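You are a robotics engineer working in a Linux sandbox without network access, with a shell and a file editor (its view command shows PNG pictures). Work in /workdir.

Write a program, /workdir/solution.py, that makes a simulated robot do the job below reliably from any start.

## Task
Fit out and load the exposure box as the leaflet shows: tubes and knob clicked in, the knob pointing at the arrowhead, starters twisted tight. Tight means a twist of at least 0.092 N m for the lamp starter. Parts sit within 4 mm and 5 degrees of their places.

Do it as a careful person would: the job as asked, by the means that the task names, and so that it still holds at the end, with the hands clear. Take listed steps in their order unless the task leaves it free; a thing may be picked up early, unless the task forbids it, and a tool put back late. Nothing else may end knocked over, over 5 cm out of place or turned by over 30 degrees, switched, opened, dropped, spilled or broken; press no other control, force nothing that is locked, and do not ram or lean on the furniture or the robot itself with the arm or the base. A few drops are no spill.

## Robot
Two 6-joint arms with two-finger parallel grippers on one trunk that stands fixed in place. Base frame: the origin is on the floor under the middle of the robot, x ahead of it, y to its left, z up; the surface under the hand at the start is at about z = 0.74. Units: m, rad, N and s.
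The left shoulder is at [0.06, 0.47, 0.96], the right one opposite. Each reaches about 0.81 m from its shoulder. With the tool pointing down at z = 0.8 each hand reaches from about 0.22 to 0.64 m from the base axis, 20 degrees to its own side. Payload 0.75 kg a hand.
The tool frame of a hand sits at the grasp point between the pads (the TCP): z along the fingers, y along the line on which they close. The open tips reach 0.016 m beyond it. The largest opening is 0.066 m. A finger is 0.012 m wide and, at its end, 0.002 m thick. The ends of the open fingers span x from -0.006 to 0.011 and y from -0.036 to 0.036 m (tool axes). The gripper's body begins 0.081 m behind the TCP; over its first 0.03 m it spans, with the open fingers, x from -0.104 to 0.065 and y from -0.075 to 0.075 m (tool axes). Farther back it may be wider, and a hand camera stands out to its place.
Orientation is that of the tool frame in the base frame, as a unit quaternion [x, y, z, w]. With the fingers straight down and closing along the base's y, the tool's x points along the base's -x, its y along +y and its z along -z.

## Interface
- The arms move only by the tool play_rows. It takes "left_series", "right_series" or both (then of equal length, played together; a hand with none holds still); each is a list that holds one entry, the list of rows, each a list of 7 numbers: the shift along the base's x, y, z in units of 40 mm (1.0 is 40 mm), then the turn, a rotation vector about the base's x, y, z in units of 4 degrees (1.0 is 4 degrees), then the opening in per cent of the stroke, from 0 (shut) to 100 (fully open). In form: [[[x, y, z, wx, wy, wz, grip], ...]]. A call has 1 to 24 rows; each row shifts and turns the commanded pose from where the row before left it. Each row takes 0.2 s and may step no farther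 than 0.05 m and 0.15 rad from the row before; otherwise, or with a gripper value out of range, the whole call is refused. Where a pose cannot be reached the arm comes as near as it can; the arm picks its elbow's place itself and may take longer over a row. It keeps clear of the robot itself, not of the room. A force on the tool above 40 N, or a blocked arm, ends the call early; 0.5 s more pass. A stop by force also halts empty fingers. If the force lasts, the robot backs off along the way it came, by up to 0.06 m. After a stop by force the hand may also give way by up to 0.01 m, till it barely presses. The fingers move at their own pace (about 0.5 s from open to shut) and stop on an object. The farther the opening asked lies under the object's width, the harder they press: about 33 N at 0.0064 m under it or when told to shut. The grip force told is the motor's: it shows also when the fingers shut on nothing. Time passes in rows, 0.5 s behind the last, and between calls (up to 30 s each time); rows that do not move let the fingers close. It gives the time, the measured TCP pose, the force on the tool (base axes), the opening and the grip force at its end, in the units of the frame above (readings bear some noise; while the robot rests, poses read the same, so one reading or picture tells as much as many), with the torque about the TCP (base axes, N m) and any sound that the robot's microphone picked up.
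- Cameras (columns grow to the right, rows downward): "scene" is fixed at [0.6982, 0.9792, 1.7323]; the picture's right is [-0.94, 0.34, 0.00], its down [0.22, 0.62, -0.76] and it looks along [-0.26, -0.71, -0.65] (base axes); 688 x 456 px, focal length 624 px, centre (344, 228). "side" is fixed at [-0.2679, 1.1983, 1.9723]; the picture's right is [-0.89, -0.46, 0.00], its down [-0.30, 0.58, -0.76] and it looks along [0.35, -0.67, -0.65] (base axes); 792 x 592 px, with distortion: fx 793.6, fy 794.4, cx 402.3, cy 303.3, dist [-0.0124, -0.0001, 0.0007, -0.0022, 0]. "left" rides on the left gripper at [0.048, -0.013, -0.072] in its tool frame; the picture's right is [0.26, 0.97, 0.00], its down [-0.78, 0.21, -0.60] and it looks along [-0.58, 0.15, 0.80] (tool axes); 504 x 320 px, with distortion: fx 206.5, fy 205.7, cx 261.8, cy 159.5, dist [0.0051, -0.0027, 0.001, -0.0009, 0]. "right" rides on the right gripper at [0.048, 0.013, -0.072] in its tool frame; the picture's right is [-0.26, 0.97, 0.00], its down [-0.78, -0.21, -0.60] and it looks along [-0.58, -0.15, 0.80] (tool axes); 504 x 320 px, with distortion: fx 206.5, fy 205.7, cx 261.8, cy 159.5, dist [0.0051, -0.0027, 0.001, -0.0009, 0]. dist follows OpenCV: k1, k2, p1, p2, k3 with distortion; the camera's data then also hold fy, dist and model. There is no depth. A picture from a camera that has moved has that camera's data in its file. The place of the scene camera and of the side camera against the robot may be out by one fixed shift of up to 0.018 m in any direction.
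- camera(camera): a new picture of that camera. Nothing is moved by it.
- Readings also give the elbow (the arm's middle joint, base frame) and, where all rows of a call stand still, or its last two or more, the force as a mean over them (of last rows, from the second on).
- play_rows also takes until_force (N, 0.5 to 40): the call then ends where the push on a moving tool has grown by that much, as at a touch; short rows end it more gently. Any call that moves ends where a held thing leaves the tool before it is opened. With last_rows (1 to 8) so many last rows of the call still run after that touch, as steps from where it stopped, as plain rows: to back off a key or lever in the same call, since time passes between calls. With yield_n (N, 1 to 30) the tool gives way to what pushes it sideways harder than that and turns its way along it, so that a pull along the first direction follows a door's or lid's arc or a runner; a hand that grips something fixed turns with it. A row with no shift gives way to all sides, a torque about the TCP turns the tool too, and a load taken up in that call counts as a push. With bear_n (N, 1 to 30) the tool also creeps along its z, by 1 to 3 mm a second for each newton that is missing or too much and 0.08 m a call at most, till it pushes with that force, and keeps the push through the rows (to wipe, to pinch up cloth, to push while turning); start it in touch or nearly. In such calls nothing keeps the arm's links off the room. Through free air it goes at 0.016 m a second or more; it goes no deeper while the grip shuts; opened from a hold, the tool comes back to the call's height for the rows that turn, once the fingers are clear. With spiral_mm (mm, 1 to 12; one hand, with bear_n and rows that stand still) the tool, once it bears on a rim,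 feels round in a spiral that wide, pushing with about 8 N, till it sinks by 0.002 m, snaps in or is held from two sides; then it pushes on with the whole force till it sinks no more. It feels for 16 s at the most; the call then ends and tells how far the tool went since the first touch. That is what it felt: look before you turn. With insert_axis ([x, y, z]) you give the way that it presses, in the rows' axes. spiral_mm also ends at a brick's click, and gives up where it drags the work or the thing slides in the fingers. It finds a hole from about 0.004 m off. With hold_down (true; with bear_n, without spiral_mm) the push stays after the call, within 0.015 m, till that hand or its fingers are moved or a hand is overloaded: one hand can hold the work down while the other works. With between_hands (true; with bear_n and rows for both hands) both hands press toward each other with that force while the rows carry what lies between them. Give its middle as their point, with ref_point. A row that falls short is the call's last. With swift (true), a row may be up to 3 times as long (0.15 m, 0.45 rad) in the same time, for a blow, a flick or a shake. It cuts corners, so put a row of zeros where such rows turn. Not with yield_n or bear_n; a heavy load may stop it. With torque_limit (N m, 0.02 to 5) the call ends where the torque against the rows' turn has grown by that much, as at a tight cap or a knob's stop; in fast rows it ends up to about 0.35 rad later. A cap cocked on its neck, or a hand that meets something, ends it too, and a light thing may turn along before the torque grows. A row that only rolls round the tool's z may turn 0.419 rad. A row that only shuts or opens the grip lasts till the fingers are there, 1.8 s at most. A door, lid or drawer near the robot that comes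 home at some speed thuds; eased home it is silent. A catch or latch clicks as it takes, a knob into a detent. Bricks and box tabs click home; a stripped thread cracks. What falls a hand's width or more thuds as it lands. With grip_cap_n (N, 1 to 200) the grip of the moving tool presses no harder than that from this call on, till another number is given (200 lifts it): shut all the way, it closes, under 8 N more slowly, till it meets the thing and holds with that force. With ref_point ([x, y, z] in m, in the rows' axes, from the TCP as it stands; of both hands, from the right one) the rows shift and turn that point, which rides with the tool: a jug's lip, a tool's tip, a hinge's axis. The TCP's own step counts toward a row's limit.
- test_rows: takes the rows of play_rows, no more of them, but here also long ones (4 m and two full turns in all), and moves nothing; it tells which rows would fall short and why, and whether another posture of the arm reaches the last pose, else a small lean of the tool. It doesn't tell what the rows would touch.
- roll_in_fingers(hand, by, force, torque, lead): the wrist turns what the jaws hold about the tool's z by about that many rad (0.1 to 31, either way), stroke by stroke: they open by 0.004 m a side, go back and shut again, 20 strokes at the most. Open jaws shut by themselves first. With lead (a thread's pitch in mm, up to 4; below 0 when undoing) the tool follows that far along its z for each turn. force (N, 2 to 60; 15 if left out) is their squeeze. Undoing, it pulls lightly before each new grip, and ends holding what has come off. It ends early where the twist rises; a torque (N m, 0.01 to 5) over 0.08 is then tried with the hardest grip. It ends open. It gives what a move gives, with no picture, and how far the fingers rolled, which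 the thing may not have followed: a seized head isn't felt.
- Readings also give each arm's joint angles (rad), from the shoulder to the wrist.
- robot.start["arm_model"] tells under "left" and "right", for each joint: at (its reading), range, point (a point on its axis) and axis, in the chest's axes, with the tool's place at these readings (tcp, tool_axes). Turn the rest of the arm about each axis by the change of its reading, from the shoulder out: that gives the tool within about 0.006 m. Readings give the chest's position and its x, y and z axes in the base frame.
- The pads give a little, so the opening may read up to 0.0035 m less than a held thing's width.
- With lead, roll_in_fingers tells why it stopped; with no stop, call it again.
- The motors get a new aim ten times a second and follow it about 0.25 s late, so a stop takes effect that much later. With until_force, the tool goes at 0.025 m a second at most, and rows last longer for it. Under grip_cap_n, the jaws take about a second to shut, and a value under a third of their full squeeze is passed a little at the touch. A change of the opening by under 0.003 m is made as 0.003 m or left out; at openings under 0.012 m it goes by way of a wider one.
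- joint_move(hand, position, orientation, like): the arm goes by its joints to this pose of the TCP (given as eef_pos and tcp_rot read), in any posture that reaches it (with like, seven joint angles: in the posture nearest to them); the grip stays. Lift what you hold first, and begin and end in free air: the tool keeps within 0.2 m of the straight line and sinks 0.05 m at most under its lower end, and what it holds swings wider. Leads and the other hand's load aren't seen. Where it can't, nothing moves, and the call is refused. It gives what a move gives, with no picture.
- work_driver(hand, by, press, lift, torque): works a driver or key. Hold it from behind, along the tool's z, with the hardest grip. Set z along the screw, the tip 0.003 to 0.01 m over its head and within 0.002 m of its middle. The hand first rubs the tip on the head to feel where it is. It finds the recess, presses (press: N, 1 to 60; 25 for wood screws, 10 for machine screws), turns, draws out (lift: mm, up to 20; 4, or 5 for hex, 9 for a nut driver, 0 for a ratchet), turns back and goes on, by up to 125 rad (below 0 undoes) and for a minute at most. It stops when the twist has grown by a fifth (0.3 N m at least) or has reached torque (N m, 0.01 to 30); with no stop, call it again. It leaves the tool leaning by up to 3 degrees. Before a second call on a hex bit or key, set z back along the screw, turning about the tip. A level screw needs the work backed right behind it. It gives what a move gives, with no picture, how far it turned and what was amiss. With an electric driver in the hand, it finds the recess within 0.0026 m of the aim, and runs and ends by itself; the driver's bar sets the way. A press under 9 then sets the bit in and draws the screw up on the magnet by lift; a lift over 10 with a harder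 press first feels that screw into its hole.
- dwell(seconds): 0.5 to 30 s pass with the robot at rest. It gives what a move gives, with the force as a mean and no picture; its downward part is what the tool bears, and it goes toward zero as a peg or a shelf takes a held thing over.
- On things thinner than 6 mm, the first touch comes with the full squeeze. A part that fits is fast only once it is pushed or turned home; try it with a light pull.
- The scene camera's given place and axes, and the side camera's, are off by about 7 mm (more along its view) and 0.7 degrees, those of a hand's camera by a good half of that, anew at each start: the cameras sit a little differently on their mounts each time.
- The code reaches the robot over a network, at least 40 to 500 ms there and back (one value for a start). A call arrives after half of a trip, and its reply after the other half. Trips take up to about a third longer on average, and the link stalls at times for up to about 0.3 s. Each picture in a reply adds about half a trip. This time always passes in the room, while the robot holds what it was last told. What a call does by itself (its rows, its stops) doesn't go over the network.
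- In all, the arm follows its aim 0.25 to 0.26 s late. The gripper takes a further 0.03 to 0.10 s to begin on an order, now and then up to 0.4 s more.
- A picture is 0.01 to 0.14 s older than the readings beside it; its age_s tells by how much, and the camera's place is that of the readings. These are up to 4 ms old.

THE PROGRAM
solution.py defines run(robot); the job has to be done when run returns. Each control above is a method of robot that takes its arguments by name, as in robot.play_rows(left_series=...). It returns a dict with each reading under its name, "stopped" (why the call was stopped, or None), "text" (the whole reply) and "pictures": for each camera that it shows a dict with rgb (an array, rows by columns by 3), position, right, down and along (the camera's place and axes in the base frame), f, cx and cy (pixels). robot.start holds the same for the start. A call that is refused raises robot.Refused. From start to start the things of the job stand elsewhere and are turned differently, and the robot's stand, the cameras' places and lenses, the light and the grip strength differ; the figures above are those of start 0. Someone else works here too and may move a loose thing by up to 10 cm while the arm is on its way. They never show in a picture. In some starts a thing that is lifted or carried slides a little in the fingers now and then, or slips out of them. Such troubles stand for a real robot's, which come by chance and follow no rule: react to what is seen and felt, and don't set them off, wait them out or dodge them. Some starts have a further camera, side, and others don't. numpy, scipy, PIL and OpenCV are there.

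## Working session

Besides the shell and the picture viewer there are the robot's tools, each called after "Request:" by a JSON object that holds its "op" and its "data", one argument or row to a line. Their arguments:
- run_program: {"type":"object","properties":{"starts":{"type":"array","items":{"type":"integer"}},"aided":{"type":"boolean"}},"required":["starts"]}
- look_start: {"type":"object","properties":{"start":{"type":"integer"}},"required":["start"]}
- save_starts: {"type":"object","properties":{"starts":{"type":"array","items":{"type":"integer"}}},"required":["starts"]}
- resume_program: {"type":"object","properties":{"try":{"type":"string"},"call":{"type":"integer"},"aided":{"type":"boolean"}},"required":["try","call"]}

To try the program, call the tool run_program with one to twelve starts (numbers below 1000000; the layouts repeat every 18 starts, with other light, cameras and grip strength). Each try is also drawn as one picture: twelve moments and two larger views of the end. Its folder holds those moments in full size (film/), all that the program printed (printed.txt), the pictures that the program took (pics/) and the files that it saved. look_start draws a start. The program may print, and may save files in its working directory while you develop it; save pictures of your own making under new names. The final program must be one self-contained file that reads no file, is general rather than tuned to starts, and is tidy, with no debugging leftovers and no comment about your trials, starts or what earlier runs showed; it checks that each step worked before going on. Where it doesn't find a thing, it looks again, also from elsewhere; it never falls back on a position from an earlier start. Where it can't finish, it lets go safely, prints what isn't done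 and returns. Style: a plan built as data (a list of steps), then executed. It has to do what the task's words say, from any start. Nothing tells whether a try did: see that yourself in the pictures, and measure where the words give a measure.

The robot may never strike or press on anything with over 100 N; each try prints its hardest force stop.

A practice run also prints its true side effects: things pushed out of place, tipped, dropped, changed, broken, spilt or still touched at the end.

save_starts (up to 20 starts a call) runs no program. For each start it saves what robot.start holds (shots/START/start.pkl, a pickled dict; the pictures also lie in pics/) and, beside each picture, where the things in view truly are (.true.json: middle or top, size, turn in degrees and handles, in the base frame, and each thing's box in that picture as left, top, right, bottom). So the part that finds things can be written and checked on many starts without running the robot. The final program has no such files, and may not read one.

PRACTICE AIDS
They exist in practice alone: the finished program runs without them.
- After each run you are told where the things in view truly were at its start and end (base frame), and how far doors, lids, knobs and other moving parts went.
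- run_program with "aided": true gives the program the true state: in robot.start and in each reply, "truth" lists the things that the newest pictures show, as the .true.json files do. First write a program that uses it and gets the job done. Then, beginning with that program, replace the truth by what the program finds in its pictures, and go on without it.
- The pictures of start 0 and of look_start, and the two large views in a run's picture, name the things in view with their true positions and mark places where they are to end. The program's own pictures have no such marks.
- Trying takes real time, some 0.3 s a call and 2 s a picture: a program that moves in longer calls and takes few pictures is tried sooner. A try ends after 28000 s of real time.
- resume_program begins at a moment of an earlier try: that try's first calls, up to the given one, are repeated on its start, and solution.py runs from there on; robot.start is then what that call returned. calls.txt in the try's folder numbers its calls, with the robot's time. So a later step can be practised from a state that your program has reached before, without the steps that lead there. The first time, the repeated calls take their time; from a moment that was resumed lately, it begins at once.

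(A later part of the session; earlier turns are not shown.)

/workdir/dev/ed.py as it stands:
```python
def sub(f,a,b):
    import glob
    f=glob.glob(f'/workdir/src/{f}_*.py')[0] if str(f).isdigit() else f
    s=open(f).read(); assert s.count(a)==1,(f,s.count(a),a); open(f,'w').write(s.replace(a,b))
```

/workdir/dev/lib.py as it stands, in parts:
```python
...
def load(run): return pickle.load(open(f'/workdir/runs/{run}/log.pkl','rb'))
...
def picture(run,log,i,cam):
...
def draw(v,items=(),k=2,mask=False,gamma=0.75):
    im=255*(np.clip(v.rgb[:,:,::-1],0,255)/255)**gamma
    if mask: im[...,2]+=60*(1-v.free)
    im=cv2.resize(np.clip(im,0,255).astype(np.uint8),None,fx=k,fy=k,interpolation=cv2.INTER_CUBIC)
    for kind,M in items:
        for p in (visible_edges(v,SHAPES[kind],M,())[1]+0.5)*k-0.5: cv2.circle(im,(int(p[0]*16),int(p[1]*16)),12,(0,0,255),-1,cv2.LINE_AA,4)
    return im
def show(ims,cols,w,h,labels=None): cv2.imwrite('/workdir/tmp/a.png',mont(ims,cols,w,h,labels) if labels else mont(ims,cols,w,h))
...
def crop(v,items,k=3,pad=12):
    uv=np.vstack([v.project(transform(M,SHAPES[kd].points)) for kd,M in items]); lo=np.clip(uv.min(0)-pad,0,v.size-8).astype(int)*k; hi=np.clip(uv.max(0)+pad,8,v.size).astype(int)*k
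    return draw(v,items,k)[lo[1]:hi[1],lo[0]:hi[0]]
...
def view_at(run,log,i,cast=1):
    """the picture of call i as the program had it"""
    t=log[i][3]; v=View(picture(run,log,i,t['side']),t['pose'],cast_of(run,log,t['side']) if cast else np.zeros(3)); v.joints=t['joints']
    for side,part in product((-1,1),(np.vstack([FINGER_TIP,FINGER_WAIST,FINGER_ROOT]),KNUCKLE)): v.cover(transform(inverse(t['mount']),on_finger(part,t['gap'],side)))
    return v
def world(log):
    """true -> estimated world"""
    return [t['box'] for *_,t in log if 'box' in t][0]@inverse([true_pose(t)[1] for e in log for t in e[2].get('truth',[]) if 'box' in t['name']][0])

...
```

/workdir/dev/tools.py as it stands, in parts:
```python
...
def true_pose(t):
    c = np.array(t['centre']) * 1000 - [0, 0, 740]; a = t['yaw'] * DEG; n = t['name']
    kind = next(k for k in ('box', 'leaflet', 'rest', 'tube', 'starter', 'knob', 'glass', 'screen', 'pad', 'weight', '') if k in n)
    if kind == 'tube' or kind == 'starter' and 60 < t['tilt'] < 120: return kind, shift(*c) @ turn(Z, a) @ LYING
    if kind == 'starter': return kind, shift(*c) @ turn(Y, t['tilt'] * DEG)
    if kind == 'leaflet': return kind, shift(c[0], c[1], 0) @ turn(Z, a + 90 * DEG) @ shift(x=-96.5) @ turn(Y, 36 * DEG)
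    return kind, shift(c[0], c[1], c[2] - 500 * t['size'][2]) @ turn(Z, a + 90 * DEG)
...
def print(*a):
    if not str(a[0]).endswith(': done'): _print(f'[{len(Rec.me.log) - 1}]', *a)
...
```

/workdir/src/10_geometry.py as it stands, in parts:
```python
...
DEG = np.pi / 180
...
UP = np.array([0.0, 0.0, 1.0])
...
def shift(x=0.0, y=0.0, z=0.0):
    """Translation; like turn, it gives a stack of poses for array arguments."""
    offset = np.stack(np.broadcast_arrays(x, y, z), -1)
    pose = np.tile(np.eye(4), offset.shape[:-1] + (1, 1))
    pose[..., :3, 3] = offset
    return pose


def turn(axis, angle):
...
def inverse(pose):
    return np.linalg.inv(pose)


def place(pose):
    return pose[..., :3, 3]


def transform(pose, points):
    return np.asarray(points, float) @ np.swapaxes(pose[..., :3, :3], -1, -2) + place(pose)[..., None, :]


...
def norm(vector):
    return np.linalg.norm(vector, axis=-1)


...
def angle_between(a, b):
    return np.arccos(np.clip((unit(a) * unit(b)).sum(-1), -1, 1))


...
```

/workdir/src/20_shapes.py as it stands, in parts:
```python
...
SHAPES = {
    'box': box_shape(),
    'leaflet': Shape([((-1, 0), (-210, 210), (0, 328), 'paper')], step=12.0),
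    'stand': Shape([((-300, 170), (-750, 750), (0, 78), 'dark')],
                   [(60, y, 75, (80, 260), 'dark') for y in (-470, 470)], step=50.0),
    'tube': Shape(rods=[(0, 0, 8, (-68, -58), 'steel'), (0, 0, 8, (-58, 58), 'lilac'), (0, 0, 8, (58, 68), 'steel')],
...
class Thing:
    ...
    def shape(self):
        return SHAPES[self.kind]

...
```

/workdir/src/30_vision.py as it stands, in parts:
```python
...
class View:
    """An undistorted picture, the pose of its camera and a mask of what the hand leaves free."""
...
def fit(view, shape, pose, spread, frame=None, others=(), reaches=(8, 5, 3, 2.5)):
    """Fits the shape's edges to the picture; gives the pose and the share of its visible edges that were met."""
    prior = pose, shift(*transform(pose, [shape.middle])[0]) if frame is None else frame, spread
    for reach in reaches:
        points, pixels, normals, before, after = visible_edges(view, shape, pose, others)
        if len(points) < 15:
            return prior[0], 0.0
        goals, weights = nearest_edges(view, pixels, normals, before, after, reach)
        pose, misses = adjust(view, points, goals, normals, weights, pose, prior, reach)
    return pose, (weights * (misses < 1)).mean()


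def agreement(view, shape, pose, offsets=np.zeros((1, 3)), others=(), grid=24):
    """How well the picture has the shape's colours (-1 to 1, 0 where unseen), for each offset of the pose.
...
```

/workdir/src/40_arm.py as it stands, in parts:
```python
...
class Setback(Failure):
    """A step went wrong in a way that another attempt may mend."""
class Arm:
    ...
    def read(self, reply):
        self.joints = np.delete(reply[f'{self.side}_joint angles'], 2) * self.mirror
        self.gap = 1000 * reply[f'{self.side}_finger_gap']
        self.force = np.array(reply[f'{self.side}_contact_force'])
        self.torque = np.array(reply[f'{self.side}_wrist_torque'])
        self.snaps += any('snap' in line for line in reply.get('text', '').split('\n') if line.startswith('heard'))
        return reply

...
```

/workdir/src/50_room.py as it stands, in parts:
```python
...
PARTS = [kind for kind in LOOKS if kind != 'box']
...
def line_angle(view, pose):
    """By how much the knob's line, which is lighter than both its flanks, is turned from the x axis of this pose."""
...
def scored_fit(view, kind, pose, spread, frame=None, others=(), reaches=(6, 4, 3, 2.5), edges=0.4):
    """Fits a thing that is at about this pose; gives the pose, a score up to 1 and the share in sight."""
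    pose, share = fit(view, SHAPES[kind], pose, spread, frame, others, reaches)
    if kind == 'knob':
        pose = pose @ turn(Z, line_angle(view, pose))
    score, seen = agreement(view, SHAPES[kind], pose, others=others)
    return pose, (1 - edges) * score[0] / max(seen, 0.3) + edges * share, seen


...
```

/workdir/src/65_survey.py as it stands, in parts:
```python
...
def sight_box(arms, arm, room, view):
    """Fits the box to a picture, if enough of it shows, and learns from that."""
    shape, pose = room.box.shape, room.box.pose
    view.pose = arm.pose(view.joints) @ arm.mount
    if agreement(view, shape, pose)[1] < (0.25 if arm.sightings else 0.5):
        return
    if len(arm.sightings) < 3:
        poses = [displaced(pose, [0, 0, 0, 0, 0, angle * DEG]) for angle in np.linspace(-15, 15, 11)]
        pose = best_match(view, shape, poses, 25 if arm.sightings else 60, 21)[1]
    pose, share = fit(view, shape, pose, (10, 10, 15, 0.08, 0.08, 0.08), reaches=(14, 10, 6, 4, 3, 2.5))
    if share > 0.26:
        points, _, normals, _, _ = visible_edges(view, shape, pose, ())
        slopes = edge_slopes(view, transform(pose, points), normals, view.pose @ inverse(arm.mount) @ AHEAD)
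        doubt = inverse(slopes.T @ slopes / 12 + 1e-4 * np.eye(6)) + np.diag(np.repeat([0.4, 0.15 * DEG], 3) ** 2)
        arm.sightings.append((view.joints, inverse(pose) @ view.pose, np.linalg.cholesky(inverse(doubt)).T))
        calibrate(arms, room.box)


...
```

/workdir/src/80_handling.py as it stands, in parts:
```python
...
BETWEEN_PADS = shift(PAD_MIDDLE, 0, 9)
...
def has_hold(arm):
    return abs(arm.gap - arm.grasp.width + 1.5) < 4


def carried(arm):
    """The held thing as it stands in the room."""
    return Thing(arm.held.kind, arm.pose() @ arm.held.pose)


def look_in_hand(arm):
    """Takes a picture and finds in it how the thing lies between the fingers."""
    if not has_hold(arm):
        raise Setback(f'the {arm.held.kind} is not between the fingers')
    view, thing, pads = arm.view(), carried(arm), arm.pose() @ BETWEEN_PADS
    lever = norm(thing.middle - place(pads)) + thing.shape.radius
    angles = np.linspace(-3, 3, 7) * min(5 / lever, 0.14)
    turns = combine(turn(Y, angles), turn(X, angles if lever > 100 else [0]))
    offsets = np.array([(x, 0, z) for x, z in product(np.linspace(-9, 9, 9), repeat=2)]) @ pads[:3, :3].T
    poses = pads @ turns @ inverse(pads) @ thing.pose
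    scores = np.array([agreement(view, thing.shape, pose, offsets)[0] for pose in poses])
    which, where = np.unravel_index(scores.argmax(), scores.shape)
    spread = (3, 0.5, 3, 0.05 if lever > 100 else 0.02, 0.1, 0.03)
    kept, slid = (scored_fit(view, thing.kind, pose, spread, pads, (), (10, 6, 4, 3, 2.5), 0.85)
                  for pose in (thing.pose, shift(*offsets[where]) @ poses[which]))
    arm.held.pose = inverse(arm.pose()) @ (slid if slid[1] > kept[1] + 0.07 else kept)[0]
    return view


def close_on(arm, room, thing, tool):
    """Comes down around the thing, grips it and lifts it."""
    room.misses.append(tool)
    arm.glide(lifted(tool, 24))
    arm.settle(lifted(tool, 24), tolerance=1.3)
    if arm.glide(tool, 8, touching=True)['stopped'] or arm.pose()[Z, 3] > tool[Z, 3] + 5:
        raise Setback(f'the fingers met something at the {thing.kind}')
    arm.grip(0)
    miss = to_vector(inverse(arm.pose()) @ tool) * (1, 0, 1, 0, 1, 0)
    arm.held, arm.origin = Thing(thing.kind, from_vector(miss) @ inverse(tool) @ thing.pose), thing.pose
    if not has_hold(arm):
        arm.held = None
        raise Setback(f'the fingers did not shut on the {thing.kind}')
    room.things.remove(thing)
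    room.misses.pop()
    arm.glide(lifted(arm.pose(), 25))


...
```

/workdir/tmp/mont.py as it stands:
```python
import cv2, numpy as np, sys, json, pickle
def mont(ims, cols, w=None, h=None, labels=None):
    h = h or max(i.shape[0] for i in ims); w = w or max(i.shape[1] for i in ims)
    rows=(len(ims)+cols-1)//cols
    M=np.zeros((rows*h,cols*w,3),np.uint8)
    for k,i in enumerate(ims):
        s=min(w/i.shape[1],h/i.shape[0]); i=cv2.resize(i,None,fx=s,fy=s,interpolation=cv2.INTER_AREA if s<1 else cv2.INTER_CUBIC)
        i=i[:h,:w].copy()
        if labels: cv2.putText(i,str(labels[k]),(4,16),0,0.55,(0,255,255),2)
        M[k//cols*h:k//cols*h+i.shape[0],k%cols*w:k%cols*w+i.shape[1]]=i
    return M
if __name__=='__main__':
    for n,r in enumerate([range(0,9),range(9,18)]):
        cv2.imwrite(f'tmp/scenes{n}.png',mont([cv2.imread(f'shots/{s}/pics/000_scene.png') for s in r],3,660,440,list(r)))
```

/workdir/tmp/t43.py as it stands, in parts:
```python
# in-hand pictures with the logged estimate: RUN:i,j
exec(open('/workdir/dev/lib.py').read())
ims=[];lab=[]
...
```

View /workdir/tmp/a.png

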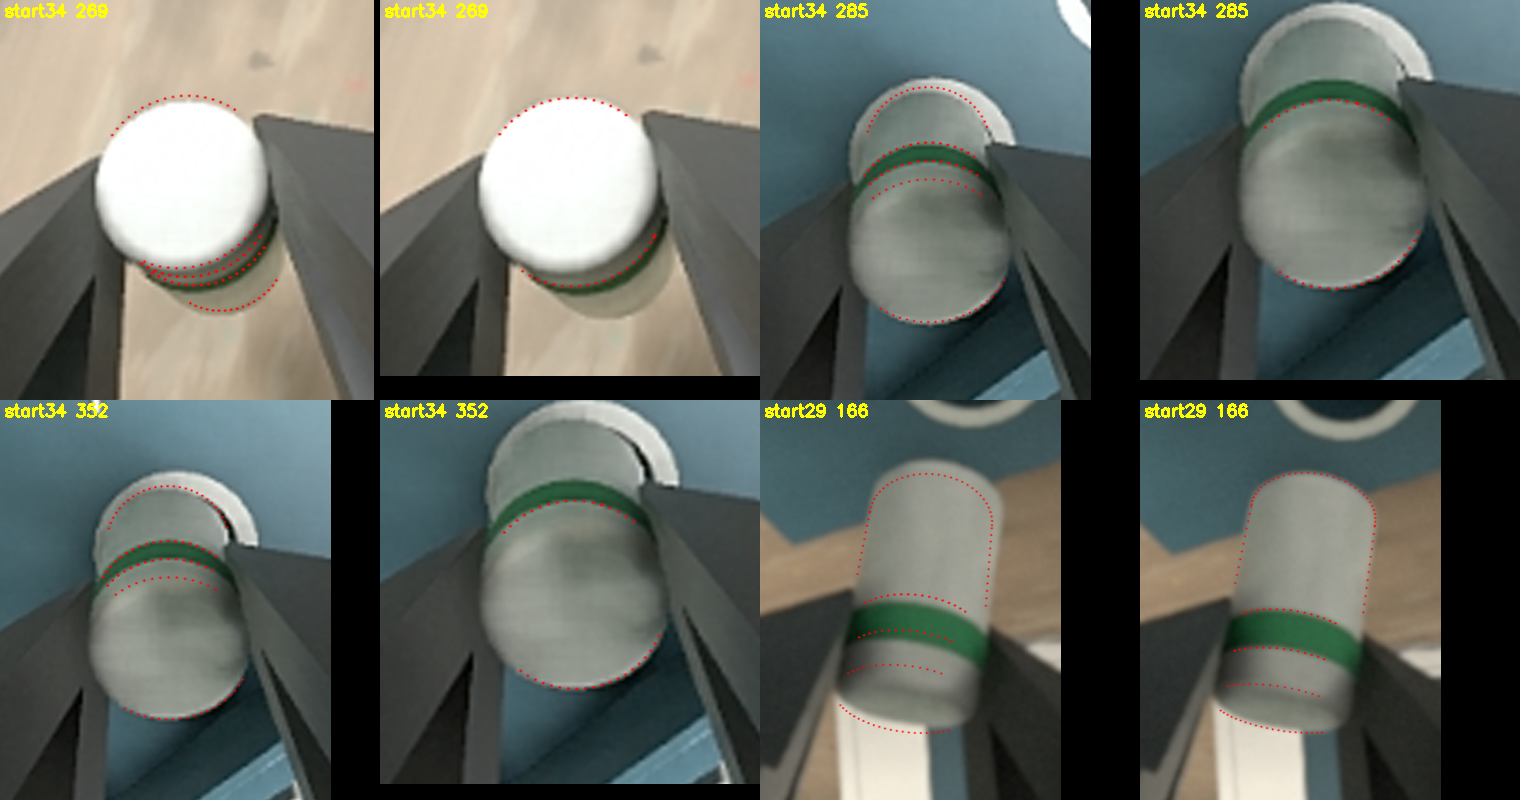

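```bash
cd /workdir; cat > tmp/mkhand.py <<'E'
# collect in-hand pictures
exec(open('/workdir/dev/lib.py').read())
out=[]
for run in sys.argv[1:]:
    log=load(run); W=world(log); last=None; cnt={}
    for i,(n,kw,r,t) in enumerate(log):
        if n=='camera' and 'held_after' in t:
            k=t['held'][0]; key=(t['step'],t['stack'][-3],t['side']); cnt[key]=cnt.get(key,0)+1
            if cnt[key]>(1 if k!='starter' else 2): continue
            T=t['pose']@inverse(t['mount']); P=T@t['held'][1]
            c=[(W@true_pose(x)[1],x['tilt']) for x in r['truth'] if true_pose(x)[0]==k]
            if not c: continue
            M,tilt=min(c,key=lambda M:norm(place(M[0])-place(P))); v=view_at(run,log,i)
            out.append(dict(run=run,i=i,kind=k,pic=picture(run,log,i,t['side']),pose=v.pose,cast=v.cast,free=v.free.astype(np.uint8),tool=T,prior=P,true=M,tilt=tilt))
pickle.dump(out,open('/workdir/tmp/hand.pkl','wb')); from collections import Counter; print(Counter(o['kind'] for o in out))
E
python tmp/mkhand.py 018_start{18,24,29,30,34} 017_start{3,8} 019_start{18,20,29,34}
python - <<'E'
exec(open('/workdir/dev/ed.py').read())
sub(30,'''    """Fits the shape's edges to the picture; gives the pose and the share of its visible edges that were met."""''','''    """Fits the shape's edges to the picture; gives the pose and how well each of its visible edge points was met."""''')
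sub(30,'''            return prior[0], 0.0
''','''            return prior[0], np.zeros(1)
''')
sub(30,'''    return pose, (weights * (misses < 1)).mean()''','''    return pose, weights * (misses < 1)''')
sub(50,'''    pose, share = fit(view, SHAPES[kind], pose, spread, frame, others, reaches)''','''    pose, met = fit(view, SHAPES[kind], pose, spread, frame, others, reaches)''')
sub(50,'edges * share, seen','edges * met.mean(), seen')
sub(65,'''    pose, share = fit(view, shape, pose, (10, 10, 15, 0.08, 0.08, 0.08), reaches=(14, 10, 6, 4, 3, 2.5))
    if share > 0.26:''','''    pose, met = fit(view, shape, pose, (10, 10, 15, 0.08, 0.08, 0.08), reaches=(14, 10, 6, 4, 3, 2.5))
    if met.mean() > 0.26:''')
s=open('src/80_handling.py').read()
a=s.index('def look_in_hand'); b=s.index('def close_on')
s=s[:a]+'''def fit_between_pads(view, thing, pads):
    """The pose of a held thing, which may have slid or swung between the pads."""
    lever = norm(thing.middle - place(pads)) + thing.shape.radius
    poses = pads @ turn(Y, np.linspace(-3, 3, 7) * min(5 / lever, 0.12)) @ inverse(pads) @ thing.pose
    offsets = np.array([(x, 0, z) for x, z in product(np.linspace(-9, 9, 9), repeat=2)]) @ pads[:3, :3].T
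    scores = np.array([agreement(view, thing.shape, pose, offsets)[0] for pose in poses])
    starts = [thing.pose] + [shift(*offsets[scores[k].argmax()]) @ poses[k] for k in (-scores.max(1)).argsort()[:4]]
    fits = [fit(view, thing.shape, pose, (3, 0.5, 3, 0.012, 0.1, 0.02), pads, (), (10, 6, 4, 3, 2.5)) for pose in starts]
    merits = np.array([(met - 0.25).sum() for _, met in fits])
    merits[0] += 0.15 * abs(merits.max())
    pose = fits[merits.argmax()][0]
    return pose @ turn(Z, line_angle(view, pose)) if thing.kind == 'knob' else pose


def look_in_hand(arm):
    """Takes a picture and finds in it how the thing lies between the fingers."""
    if not has_hold(arm):
        raise Setback(f'the {arm.held.kind} is not between the fingers')
    view = arm.view()
    arm.held.pose = inverse(arm.pose()) @ fit_between_pads(view, carried(arm), arm.pose() @ BETWEEN_PADS)
    return view


'''+s[b:]
open('src/80_handling.py','w').write(s)
E
cat > tmp/t44.py <<'E'
exec(open('/workdir/dev/lib.py').read())
exec(open('/workdir/tmp/over.py').read()) if os.path.exists('/workdir/tmp/over.py') else 0
from multiprocessing import Pool
D=[d for d in pickle.load(open('/workdir/tmp/hand.pkl','rb')) if d['kind'] in sys.argv[1].split(',') or sys.argv[1]=='all']
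def job(d):
    v=View(d['pic'],d['pose'],d['cast']); v.free=d['free'].astype(np.float32); k=d['kind']; pads=d['tool']@BETWEEN_PADS; rng=np.random.default_rng(d['i'])
    P=fit_between_pads(v,Thing(k,d['prior']),pads)
    tl=angle_between(P[:3,2],UP)/DEG; e=place(P)-place(d['true']); et=abs(tl-(90 if k=='tube' else 0))-d['tilt'] if k=='tube' else tl-d['tilt']
    if k=='tube': et=abs(tl-90)-abs(d['tilt']-90*(d['tilt']>45))
    E=[]; lever=norm(Thing(k,P).middle-place(pads))+SHAPES[k].radius
    for _ in range(4):
        Q=pads@shift(rng.uniform(-6,6),0,rng.uniform(-6,6))@turn(Y,rng.uniform(-1,1)*min(10/lever,.22))@inverse(pads)@P
        R=fit_between_pads(v,Thing(k,Q),pads); c=SHAPES[k].corners; E.append(norm(transform(R,c)-transform(P,c)).max() if k in('glass','screen','pad') else norm(transform(R,c*(0,0,1))-transform(P,c*(0,0,1))).max())
    return k,d['run'][2:].replace('_start','/')+f":{d['i']}",e,et,E,P
R=Pool(2).map(job,D)
for k in PARTS:
    r=[x for x in R if x[0]==k]
    if not r: continue
    e=np.array([x[2] for x in r]); et=np.array([x[3] for x in r]); E=np.array([x[4] for x in r])
    print(k,len(r),'bias',e.mean(0),'sd',e.std(0),'tilt err %.1f±%.1f'%(et.mean(),et.std()),'slide: >1mm %.2f >2.5mm %.2f'%((E>1).mean(),(E>2.5).mean()))
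    print('   bad:',*[f'{x[1]}{x[2].round(1)}t{x[3]:.0f}' for x in r if norm(x[2][:2])>2.2 or abs(x[3])>3.5]); print('   slid:',*[f'{x[1]}={max(x[4]):.0f}' for x in r if max(x[4])>2.5])
pickle.dump(R,open('/workdir/tmp/hand_res.pkl','wb'))
E
time python tmp/t44.py all
```

```text
Counter({'starter': 71, 'tube': 39, 'weight': 16, 'knob': 14, 'pad': 8, 'glass': 7, 'screen': 5})
tube 39 bias [ 0.25  0.63 -0.22] sd [0.62 1.18 1.22] tilt err -17.3±12.6 slide: >1mm 0.76 >2.5mm 0.46
   bad: 8/18:109[ 1.3 -0.2 -0.3]t-22 8/18:129[ 0.4  1.  -0.8]t-9 8/18:149[ 1.3 -0.1 -0.7]t-9 8/24:83[-0.4  2.8 -2.8]t-9 8/24:101[ 0.6 -1.2  0. ]t-25 8/24:130[-0.9  1.3 -2. ]t-24 8/24:148[ 1.   0.2 -0.1]t-5 8/24:169[ 0.4 -0.8 -1.9]t-18 8/24:185[ 0.6 -0.8 -0.3]t-19 8/29:127[ 1.1 -0.4 -0.6]t-41 8/29:147[-0.3  2.5 -0.7]t-21 8/29:163[ 0.7 -0.5 -0.5]t-37 8/29:182[-0.4  2.5 -0.6]t-2 8/29:197[ 0.   0.6 -0.7]t-21 8/30:122[ 0.   0.7 -0.4]t-18 8/30:139[ 0.3 -0.9 -0.3]t-38 8/30:179[ 0.2 -0.4 -1.3]t-29 8/34:83[ 0.1  0.7 -1.5]t-6 8/34:105[ 0.7 -1.1 -3. ]t-39 8/34:119[0.6 0.1 0.4]t-16 8/34:139[ 1.2  2.2 -1.4]t-9 8/34:156[ 0.5  1.4 -0.8]t-9 8/34:180[0.1 1.4 0.5]t-23 7/3:82[0.6 1.6 0.7]t-9 7/3:97[-0.  -1.3  1.6]t-23 7/3:117[1.1 1.8 1. ]t-10 7/3:132[0.3 0.1 1. ]t-14 7/3:153[-0.   3.5  0.6]t-28 7/3:169[-0.6 -0.4  1.7]t-26 7/8:83[0.  0.1 0.8]t-23 7/8:100[-0.3  1.4  1.9]t-37 7/8:120[-0.1 -0.4  2.7]t-10 7/8:142[1.3 1.1 0.7]t-4 7/8:177[-1.4  1.   1.4]t-44
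   slid: 8/18:109=3 8/18:129=4 8/18:149=9 8/24:83=4 8/24:101=3 8/24:130=5 8/24:148=7 8/24:185=12 8/29:111=3 8/29:127=10 8/29:147=14 8/29:163=4 8/29:182=6 8/29:197=4 8/30:82=6 8/30:98=9 8/30:122=5 8/30:139=3 8/30:162=9 8/30:179=5 8/34:119=4 8/34:139=10 8/34:156=8 8/34:198=4 7/3:82=5 7/3:97=6 7/3:117=4 7/3:132=12 7/3:153=6 7/8:83=5 7/8:100=4 7/8:142=5
starter 71 bias [0.05 0.13 0.49] sd [0.98 1.48 1.38] tilt err 1.9±4.3 slide: >1mm 0.14 >2.5mm 0.06
   bad: 8/18:237[-0.5  3.2  1.5]t15 8/18:301[-1.   3.6  1.7]t8 8/30:256[0.3 3.5 1. ]t20 8/34:217[-3.1  8.2 -2.7]t21 8/34:269[-2.7  4.2  0.7]t15 8/34:355[-3.1 -0.3 -1.2]t-1 7/8:250[ 0.4 -2.4  3.5]t1 9/29:96[ 1.  -1.4  0.5]t7
   slid: 8/24:210=5 8/29:249=3 8/29:312=11 8/30:256=4 8/34:217=6 8/34:269=4 8/34:370=4 7/3:224=4
knob 14 bias [ 0.02 -0.01  0.87] sd [1.39 0.59 0.92] tilt err 0.9±2.1 slide: >1mm 0.21 >2.5mm 0.04
   bad: 8/34:437[-0.4  0.1  0.3]t4 9/34:234[ 4.4 -1.3  0. ]t-6
   slid: 9/18:157=3 9/34:234=5
glass 7 bias [0.3  1.19 4.22] sd [0.89 2.14 3.85] tilt err -0.1±1.0 slide: >1mm 0.86 >2.5mm 0.50
   bad: 8/24:520[ 0.4  4.1 10.7]t-1 8/34:464[1.1 4.9 3.8]t-1
   slid: 8/24:520=8 8/29:442=9 8/29:512=16 8/30:404=11 8/34:464=5 7/3:340=5 7/8:369=6
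screen 5 bias [0.11 0.07 0.72] sd [0.16 0.88 1.07] tilt err 0.6±0.3 slide: >1mm 0.80 >2.5mm 0.65
   bad:
   slid: 8/30:434=5 8/34:484=7 7/3:359=4 7/8:386=5
pad 8 bias [ 0.31 -0.23  3.11] sd [0.52 0.43 3.22] tilt err 0.3±0.6 slide: >1mm 0.31 >2.5mm 0.09
   bad:
   slid: 8/24:580=3 8/30:465=7
weight 16 bias [0.07 0.26 1.29] sd [0.38 0.48 1.19] tilt err -0.1±0.4 slide: >1mm 0.02 >2.5mm 0.02
   bad:
   slid: 7/8:476=4
real	0m32.305s
user	1m1.119s
sys	0m0.543s
```

```bash
cd /workdir; cat > tmp/t45.py <<'E'
exec(open('/workdir/dev/lib.py').read())
D={d['run'][2:].replace('_start','/')+f":{d['i']}":d for d in pickle.load(open('/workdir/tmp/hand.pkl','rb'))}
ims=[];lab=[]
for a in sys.argv[1:]:
    d=D[a]; v=View(d['pic'],d['pose'],d['cast']); v.free=d['free'].astype(np.float32); k=d['kind']
    P=fit_between_pads(v,Thing(k,d['prior']),d['tool']@BETWEEN_PADS)
    ims.append(crop(v,[(k,P)],4,30) if k in('starter','knob','weight') else draw(v,[(k,P)],2)); lab.append(a)
n=len(ims); cols=2 if n<=6 else 3; w={2:756,3:504}[cols]
show(ims,cols,w,w*320//504,lab)
E
python tmp/t45.py 8/24:520 8/34:464 8/30:434 8/24:580 8/29:147 8/30:139
```

```text
(no output)
```

View /workdir/tmp/a.png

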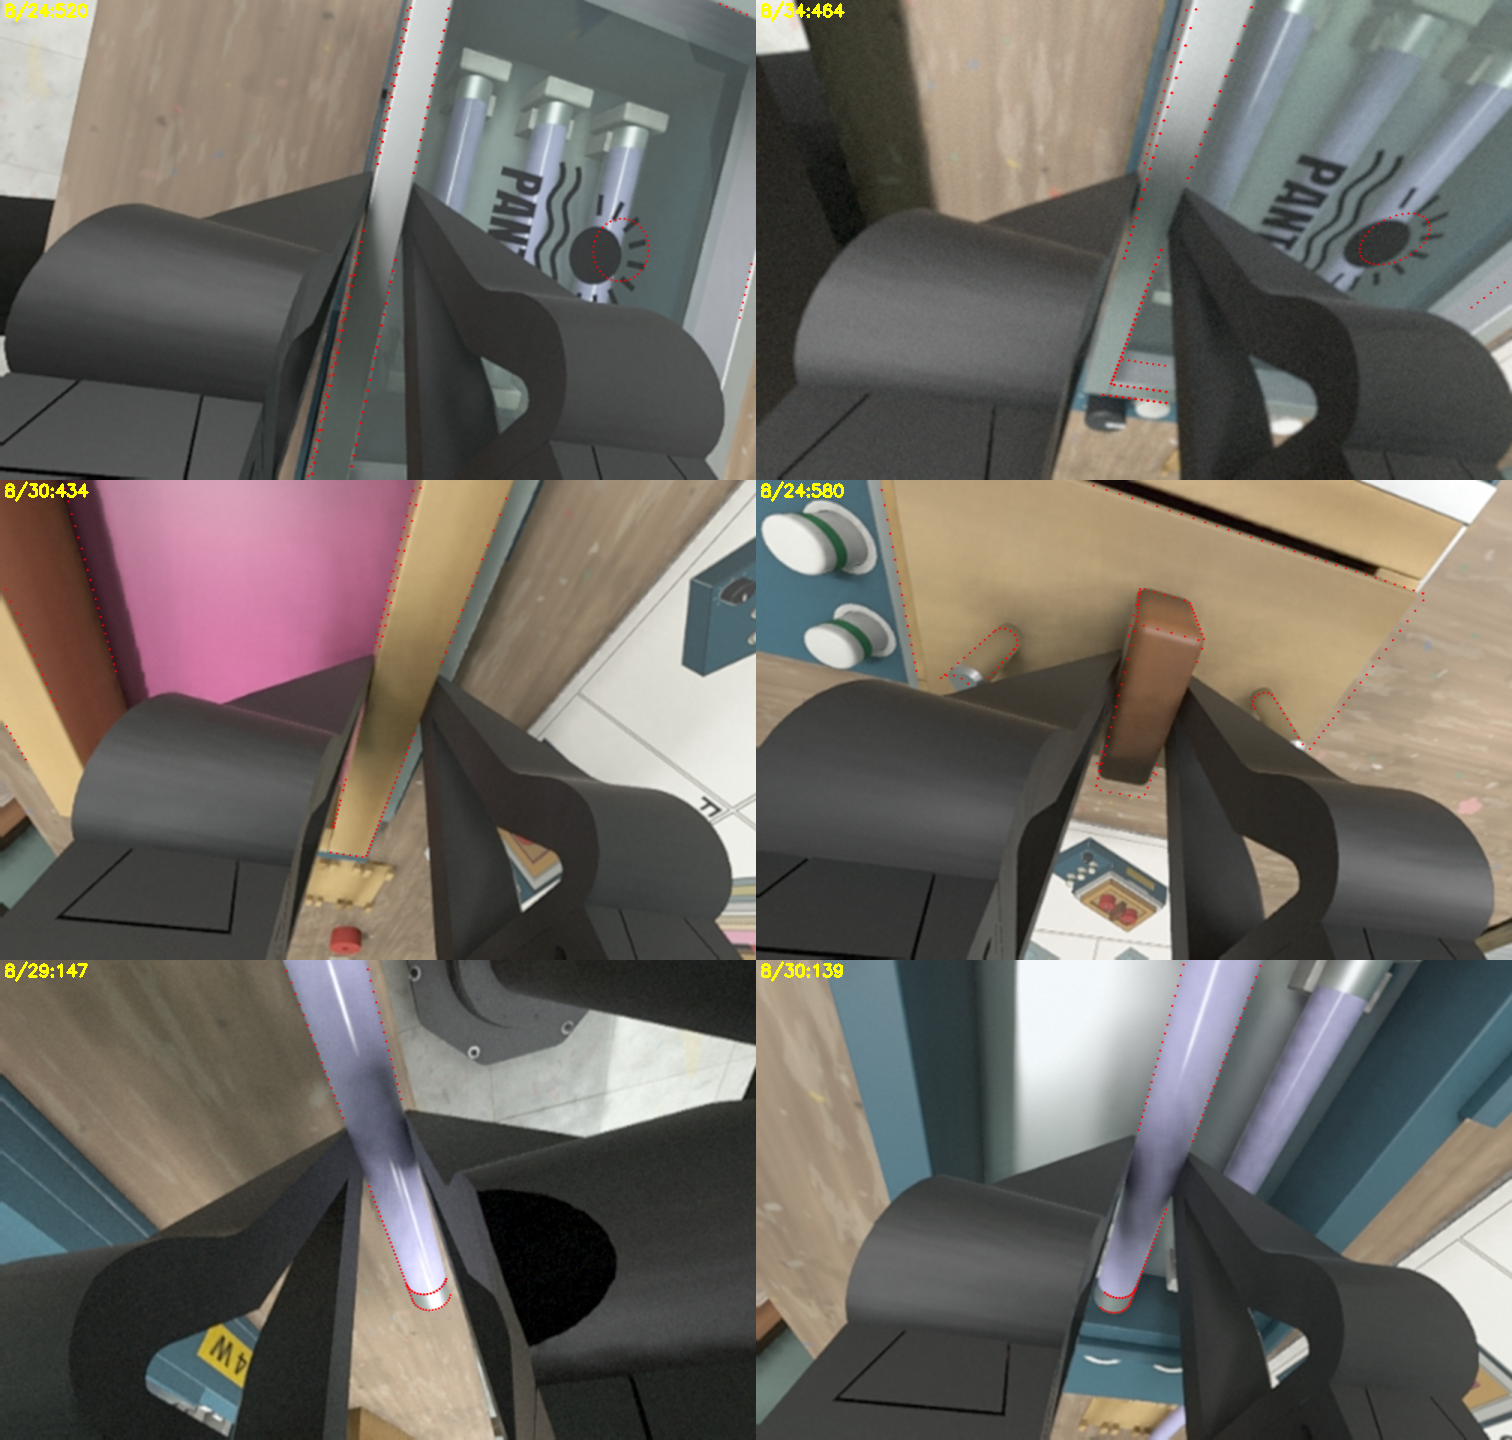

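```bash
cd /workdir; cat > tmp/t46.py <<'E'
# true slides in the fingers during free carrying
exec(open('/workdir/dev/lib.py').read())
np.set_printoptions(precision=0)
for run in sys.argv[1:]:
    log=load(run)
    if not any('box' in t for *_,t in log): continue
    W=world(log); last=None; o=[]; n=0
    for i,(nm,kw,r,t) in enumerate(log):
        if nm!='play_rows' or 'pose' not in t: continue
        if t['stack'][-3:-1]==['close_on','grip'] : last=None; continue
        if not t.get('held'): continue
        k=t['held'][0]; P=t['pose']@t['held'][1]; c=[(W@true_pose(x)[1],x['tilt']) for x in r.get('truth',[]) if true_pose(x)[0]==k]
        if not c: continue
        M,tl=min(c,key=lambda M:norm(place(M[0])-place(P))); rel=place(inverse(t['pose'])@M)
        if last is None: ref=place(t['held'][1]); n+=1
        else: ref=last
        if norm(rel-ref)>3.5 and 'let_go' not in t['stack']: o.append(f"{i}:{k[:3]}/{t['stack'][-4][:6]}>{t['stack'][-3][:6]}{rel-ref}g{1000*r[t['side']+'_finger_gap']:.0f}")
        last=rel
    print(run,n,*o)
E
python tmp/t46.py 014_start{0,3,8} 017_start{0,3,8} 018_start{18,20,24,29,30,34} 019_start{18,20,29,34} | cut -c1-1200
```

```text
014_start0 3
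014_start3 8 124:tub/close_>glide[5. 1. 1.]g14 166:tub/close_>glide[3. 0. 1.]g14 207:tub/close_>glide[16. -1. -3.]g14 242:tub/close_>glide[19. -0. -6.]g13 302:tub/close_>glide[ 4.  1. -0.]g14
014_start8 1
017_start0 11 195:sta/close_>glide[ 3.  0. -2.]g20 197:sta/set_do>travel[-6. -0.  1.]g20 293:sta/set_do>travel[-4.  1. -0.]g20
017_start3 19 94:tub/close_>glide[ 4.  0. -1.]g14 129:tub/close_>glide[ 3.  1. -2.]g14 151:tub/close_>glide[ 4. -1.  1.]g14 274:sta/set_do>travel[ 6. -0. -2.]g19 355:scr/close_>glide[-0. -0.  3.]g17
017_start8 19 248:sta/close_>glide[ 1. -1.  4.]g20 249:sta/set_do>travel[ 5.  1. -2.]g20 294:sta/set_do>travel[-5.  1.  1.]g19
018_start18 12 234:sta/close_>glide[ 2.  0. -3.]g19 298:sta/close_>glide[-6.  1.  9.]g20
018_start20 4 90:tub/close_>glide[-10.   3.  -5.]g14 169:tub/close_>glide[-4. -5. -4.]g14 171:tub/set_do>travel[-5.  7. -1.]g14
018_start24 22 98:tub/close_>glide[ 3.  0. -3.]g14 182:tub/close_>glide[ 3.  0. -3.]g14 303:sta/close_>glide[ 2. -1. -3.]g19 434:sta/close_>glide[ 2.  0. -4.]g19
018_start29 19 615:gla/set_do>travel[3. 1. 5.]g12 731:gla/close_>glide[2. 1. 4.]g12 732:gla/lower_>travel[ 3.  1. 18.]g12 733:gla/lower_>glide[ -2.  -2. -10.]g12 782:gla/lower_>glide[ 1.  2. -3.]g12 822:gla/recove>glide[-3. -0.  6.]g12
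018_start30 21 95:tub/close_>glide[ 2. -0. -4.]g14 136:tub/close_>glide[ 2.  0. -4.]g15 176:tub/close_>glide[ 3. -0. -2.]g14
018_start34 24 80:tub/close_>glide[ 2. -2. -4.]g15 103:tub/close_>glide[ 3. -1. -7.]g15 116:tub/close_>glide[ 1. -0. -4.]g15 137:tub/close_>glide[ 3. -1. -2.]g15 216:sta/set_do>travel[-4.  2. -1.]g19 266:sta/close_>glide[ 3. -0. -3.]g19 268:sta/set_do>travel[-4.  1.  1.]g19 335:sta/set_do>travel[-1. -3.  2.]g19 354:sta/set_do>travel[-3. -1. -2.]g19 523:wei/close_>glide[-2. -3.  0.]g43
019_start18 2
019_start20 4 100:sta/set_do>travel[-3. -2.  0.]g20
019_start29 3
019_start34 3 82:sta/set_do>travel[ 3.  1. -0.]g19
```

```bash
cd /workdir; cat > tmp/t47.py <<'E'
exec(open('/workdir/dev/lib.py').read())
exec(open('/workdir/tmp/over.py').read()) if os.path.exists('/workdir/tmp/over.py') else 0
np.set_printoptions(precision=1)
D=[d for d in pickle.load(open('/workdir/tmp/hand.pkl','rb')) if d['kind'] in sys.argv[1].split(',') or sys.argv[1]=='all']
seen=set(); DD=[]
for d in D:
    if (d['run'],d['kind'],d['i']//12) not in seen and not(d['run']=='018_start29' and d['kind']=='glass' and d['i']>450): DD.append(d)
    seen|={(d['run'],d['kind'],d['i']//12+j) for j in(0,1)}
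S={'prior':None,'loose':((3,.5,3,.012,.1,.02),(10,6,4,3,2.5)),'mid':((1,.2,1,.004,.025,.006),(10,6,4,3,2.5)),'tight':((.4,.15,.4,.002,.01,.004),(10,6,4,3,2.5))}
for k in PARTS:
    ds=[d for d in DD if d['kind']==k]
    if not ds: continue
    R={s:[] for s in S}
    for d in ds:
        v=View(d['pic'],d['pose'],d['cast']); v.free=d['free'].astype(np.float32); pads=d['tool']@BETWEEN_PADS
        for s,a in S.items():
            P,met=(d['prior'],np.ones(1)) if a is None else fit(v,SHAPES[k],d['prior'],a[0],pads,(),a[1])
            tl=angle_between(P[:3,2],UP)/DEG
            R[s].append([*((place(P)-place(d['true']))@d['tool'][:3,:3]),tl-d['tilt'] if k!='tube' else abs(tl-90),met.mean()])
    print(k,len(ds))
    for s in S:
        r=np.array(R[s]); print(f'   {s:6s} mean',r[:,:4].mean(0),'sd',r[:,:4].std(0),'max',abs(r[:,:4]).max(0),'share %.2f min %.2f'%(r[:,4].mean(),r[:,4].min()))
E
python tmp/t47.py all
```

```text
tube 27
   prior  mean [-1.5  0.   1.3  0.4] sd [1.2 0.7 1.8 0.3] max [3.8 1.9 7.4 1.7] share 1.00 min 1.00
   loose  mean [-0.6 -0.   0.3  0.9] sd [1.2 0.6 1.4 0.6] max [2.8 1.6 3.  2.1] share 0.78 min 0.66
   mid    mean [-1.5  0.   0.6  0.6] sd [1.1 0.7 1.8 0.5] max [3.7 1.5 7.4 1.7] share 0.74 min 0.03
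   tight  mean [-1.6 -0.   1.1  0.5] sd [1.2 0.7 1.9 0.4] max [4.  1.8 7.4 1.7] share 0.64 min 0.03
starter 39
   prior  mean [-0.5  0.1  0.4 -0.3] sd [2.2 0.7 1.8 1.2] max [8.4 1.6 8.2 5.3] share 1.00 min 1.00
   loose  mean [-0.3  0.  -0.8  1. ] sd [1.8 0.8 1.7 1.6] max [8.3 1.8 8.4 5.7] share 0.64 min 0.05
   mid    mean [-0.7  0.  -0.2  0.1] sd [1.9 0.8 1.6 1.4] max [8.3 1.7 8.2 5.3] share 0.59 min 0.05
   tight  mean [-0.8  0.   0.2 -0.2] sd [2.1 0.7 1.7 1.2] max [8.3 1.6 8.2 5.3] share 0.52 min 0.03
knob 13
   prior  mean [-0.8  0.   0.3 -0.8] sd [1.3 0.5 1.  2.9] max [ 3.8  0.8  1.9 10.6] share 1.00 min 1.00
   loose  mean [-0.6 -0.2 -0.7 -0.2] sd [1.4 0.5 1.  1.7] max [4.5 0.8 2.8 5.6] share 0.57 min 0.43
   mid    mean [-0.7 -0.1 -0.5 -0.6] sd [1.4 0.5 0.9 2.9] max [ 4.6  0.9  2.4 10.4] share 0.57 min 0.30
   tight  mean [-1.  -0.   0.1 -0.7] sd [1.3 0.4 1.  2.9] max [ 3.9  0.9  1.8 10.5] share 0.46 min 0.10
glass 6
   prior  mean [ 0.3  0.3 -1.6 -0.9] sd [0.9 0.9 0.8 0.2] max [1.5 1.3 3.1 1.4] share 1.00 min 1.00
   loose  mean [-0.1  0.2 -2.2  0.2] sd [0.4 0.9 3.4 0.8] max [0.8 1.4 8.3 1.4] share 0.32 min 0.21
   mid    mean [ 0.3  0.4 -2.1 -0.8] sd [0.9 0.9 0.9 0.2] max [1.5 1.4 3.8 1.1] share 0.25 min 0.19
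   tight  mean [ 0.2  0.3 -1.7 -0.9] sd [0.9 0.9 0.8 0.2] max [1.4 1.4 3.5 1.3] share 0.22 min 0.16
screen 5
   prior  mean [ 0.1  0.2 -0.7  0.3] sd [1.1 0.2 1.6 0.2] max [1.9 0.5 3.4 0.5] share 1.00 min 1.00
   loose  mean [ 0.1  0.1 -0.7  0.6] sd [0.9 0.2 1.1 0.3] max [1.7 0.4 2.3 1.1] share 0.40 min 0.32
   mid    mean [-0.1  0.1 -0.7  0.5] sd [1.  0.2 1.  0.2] max [1.9 0.5 2.4 0.8] share 0.40 min 0.33
   tight  mean [ 0.   0.2 -0.8  0.4] sd [1.1 0.1 1.4 0.1] max [2.  0.5 3.3 0.5] share 0.36 min 0.26
pad 5
   prior  mean [-0.6 -0.2  0.2  0. ] sd [0.8 0.4 0.9 0.4] max [1.3 0.8 1.1 0.7] share 1.00 min 1.00
   loose  mean [-0.2 -0.1 -1.1  0.2] sd [0.6 0.4 1.1 0.4] max [1.  0.8 2.5 0.9] share 0.30 min 0.26
   mid    mean [-0.6 -0.2 -0.1  0.2] sd [0.6 0.5 1.  0.3] max [1.3 0.8 1.4 0.8] share 0.26 min 0.21
   tight  mean [-0.6 -0.2  0.   0.1] sd [0.7 0.4 0.9 0.4] max [1.3 0.8 1.3 0.7] share 0.25 min 0.23
weight 11
   prior  mean [ 0.3  0.2 -1.  -0.1] sd [1.3 0.4 1.2 0.3] max [2.8 0.8 3.2 0.5] share 1.00 min 1.00
   loose  mean [ 0.1  0.1 -1.3 -0.1] sd [0.9 0.4 1.1 0.3] max [1.7 1.  3.1 0.7] share 0.84 min 0.74
   mid    mean [ 0.   0.1 -1.3 -0.1] sd [0.8 0.4 1.1 0.3] max [1.7 1.  3.  0.5] share 0.84 min 0.74
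   tight  mean [ 0.3  0.2 -1.1 -0.1] sd [1.1 0.4 1.2 0.3] max [2.8 0.9 3.  0.6] share 0.73 min 0.04
```

```bash
cd /workdir; cat > tmp/t48.py <<'E'
exec(open('/workdir/dev/lib.py').read())
kind=sys.argv[1]; ims=[];lab=[]
for run in sys.argv[2:]:
    log=load(run)
    for i,(n,kw,r,t) in enumerate(log):
        if n=='camera' and t['step'].startswith(kind) and (t['stack'][-2] in('fetch','misfit') or 'held_after' in t) and len(ims)<6:
            v=view_at(run,log,i); W=world(log)
            if 'held_after' in t: P=t['pose']@inverse(t['mount'])@t['held_after']
            else:
                P=min([W@M for k,M in map(true_pose,r['truth']) if k==kind],key=lambda M:norm(place(M)-place(v.pose))); P=fit(v,SHAPES[kind],P,(3,3,1.5,.01,.01,.05))[0]
            ims.append(draw(v,[(kind,P)],3)); lab.append(f"{run} {i} {t['stack'][-2]}")
show(ims,2,900,571,lab)
E
python tmp/t48.py pad 018_start30 017_start3
```

```text
(no output)
```

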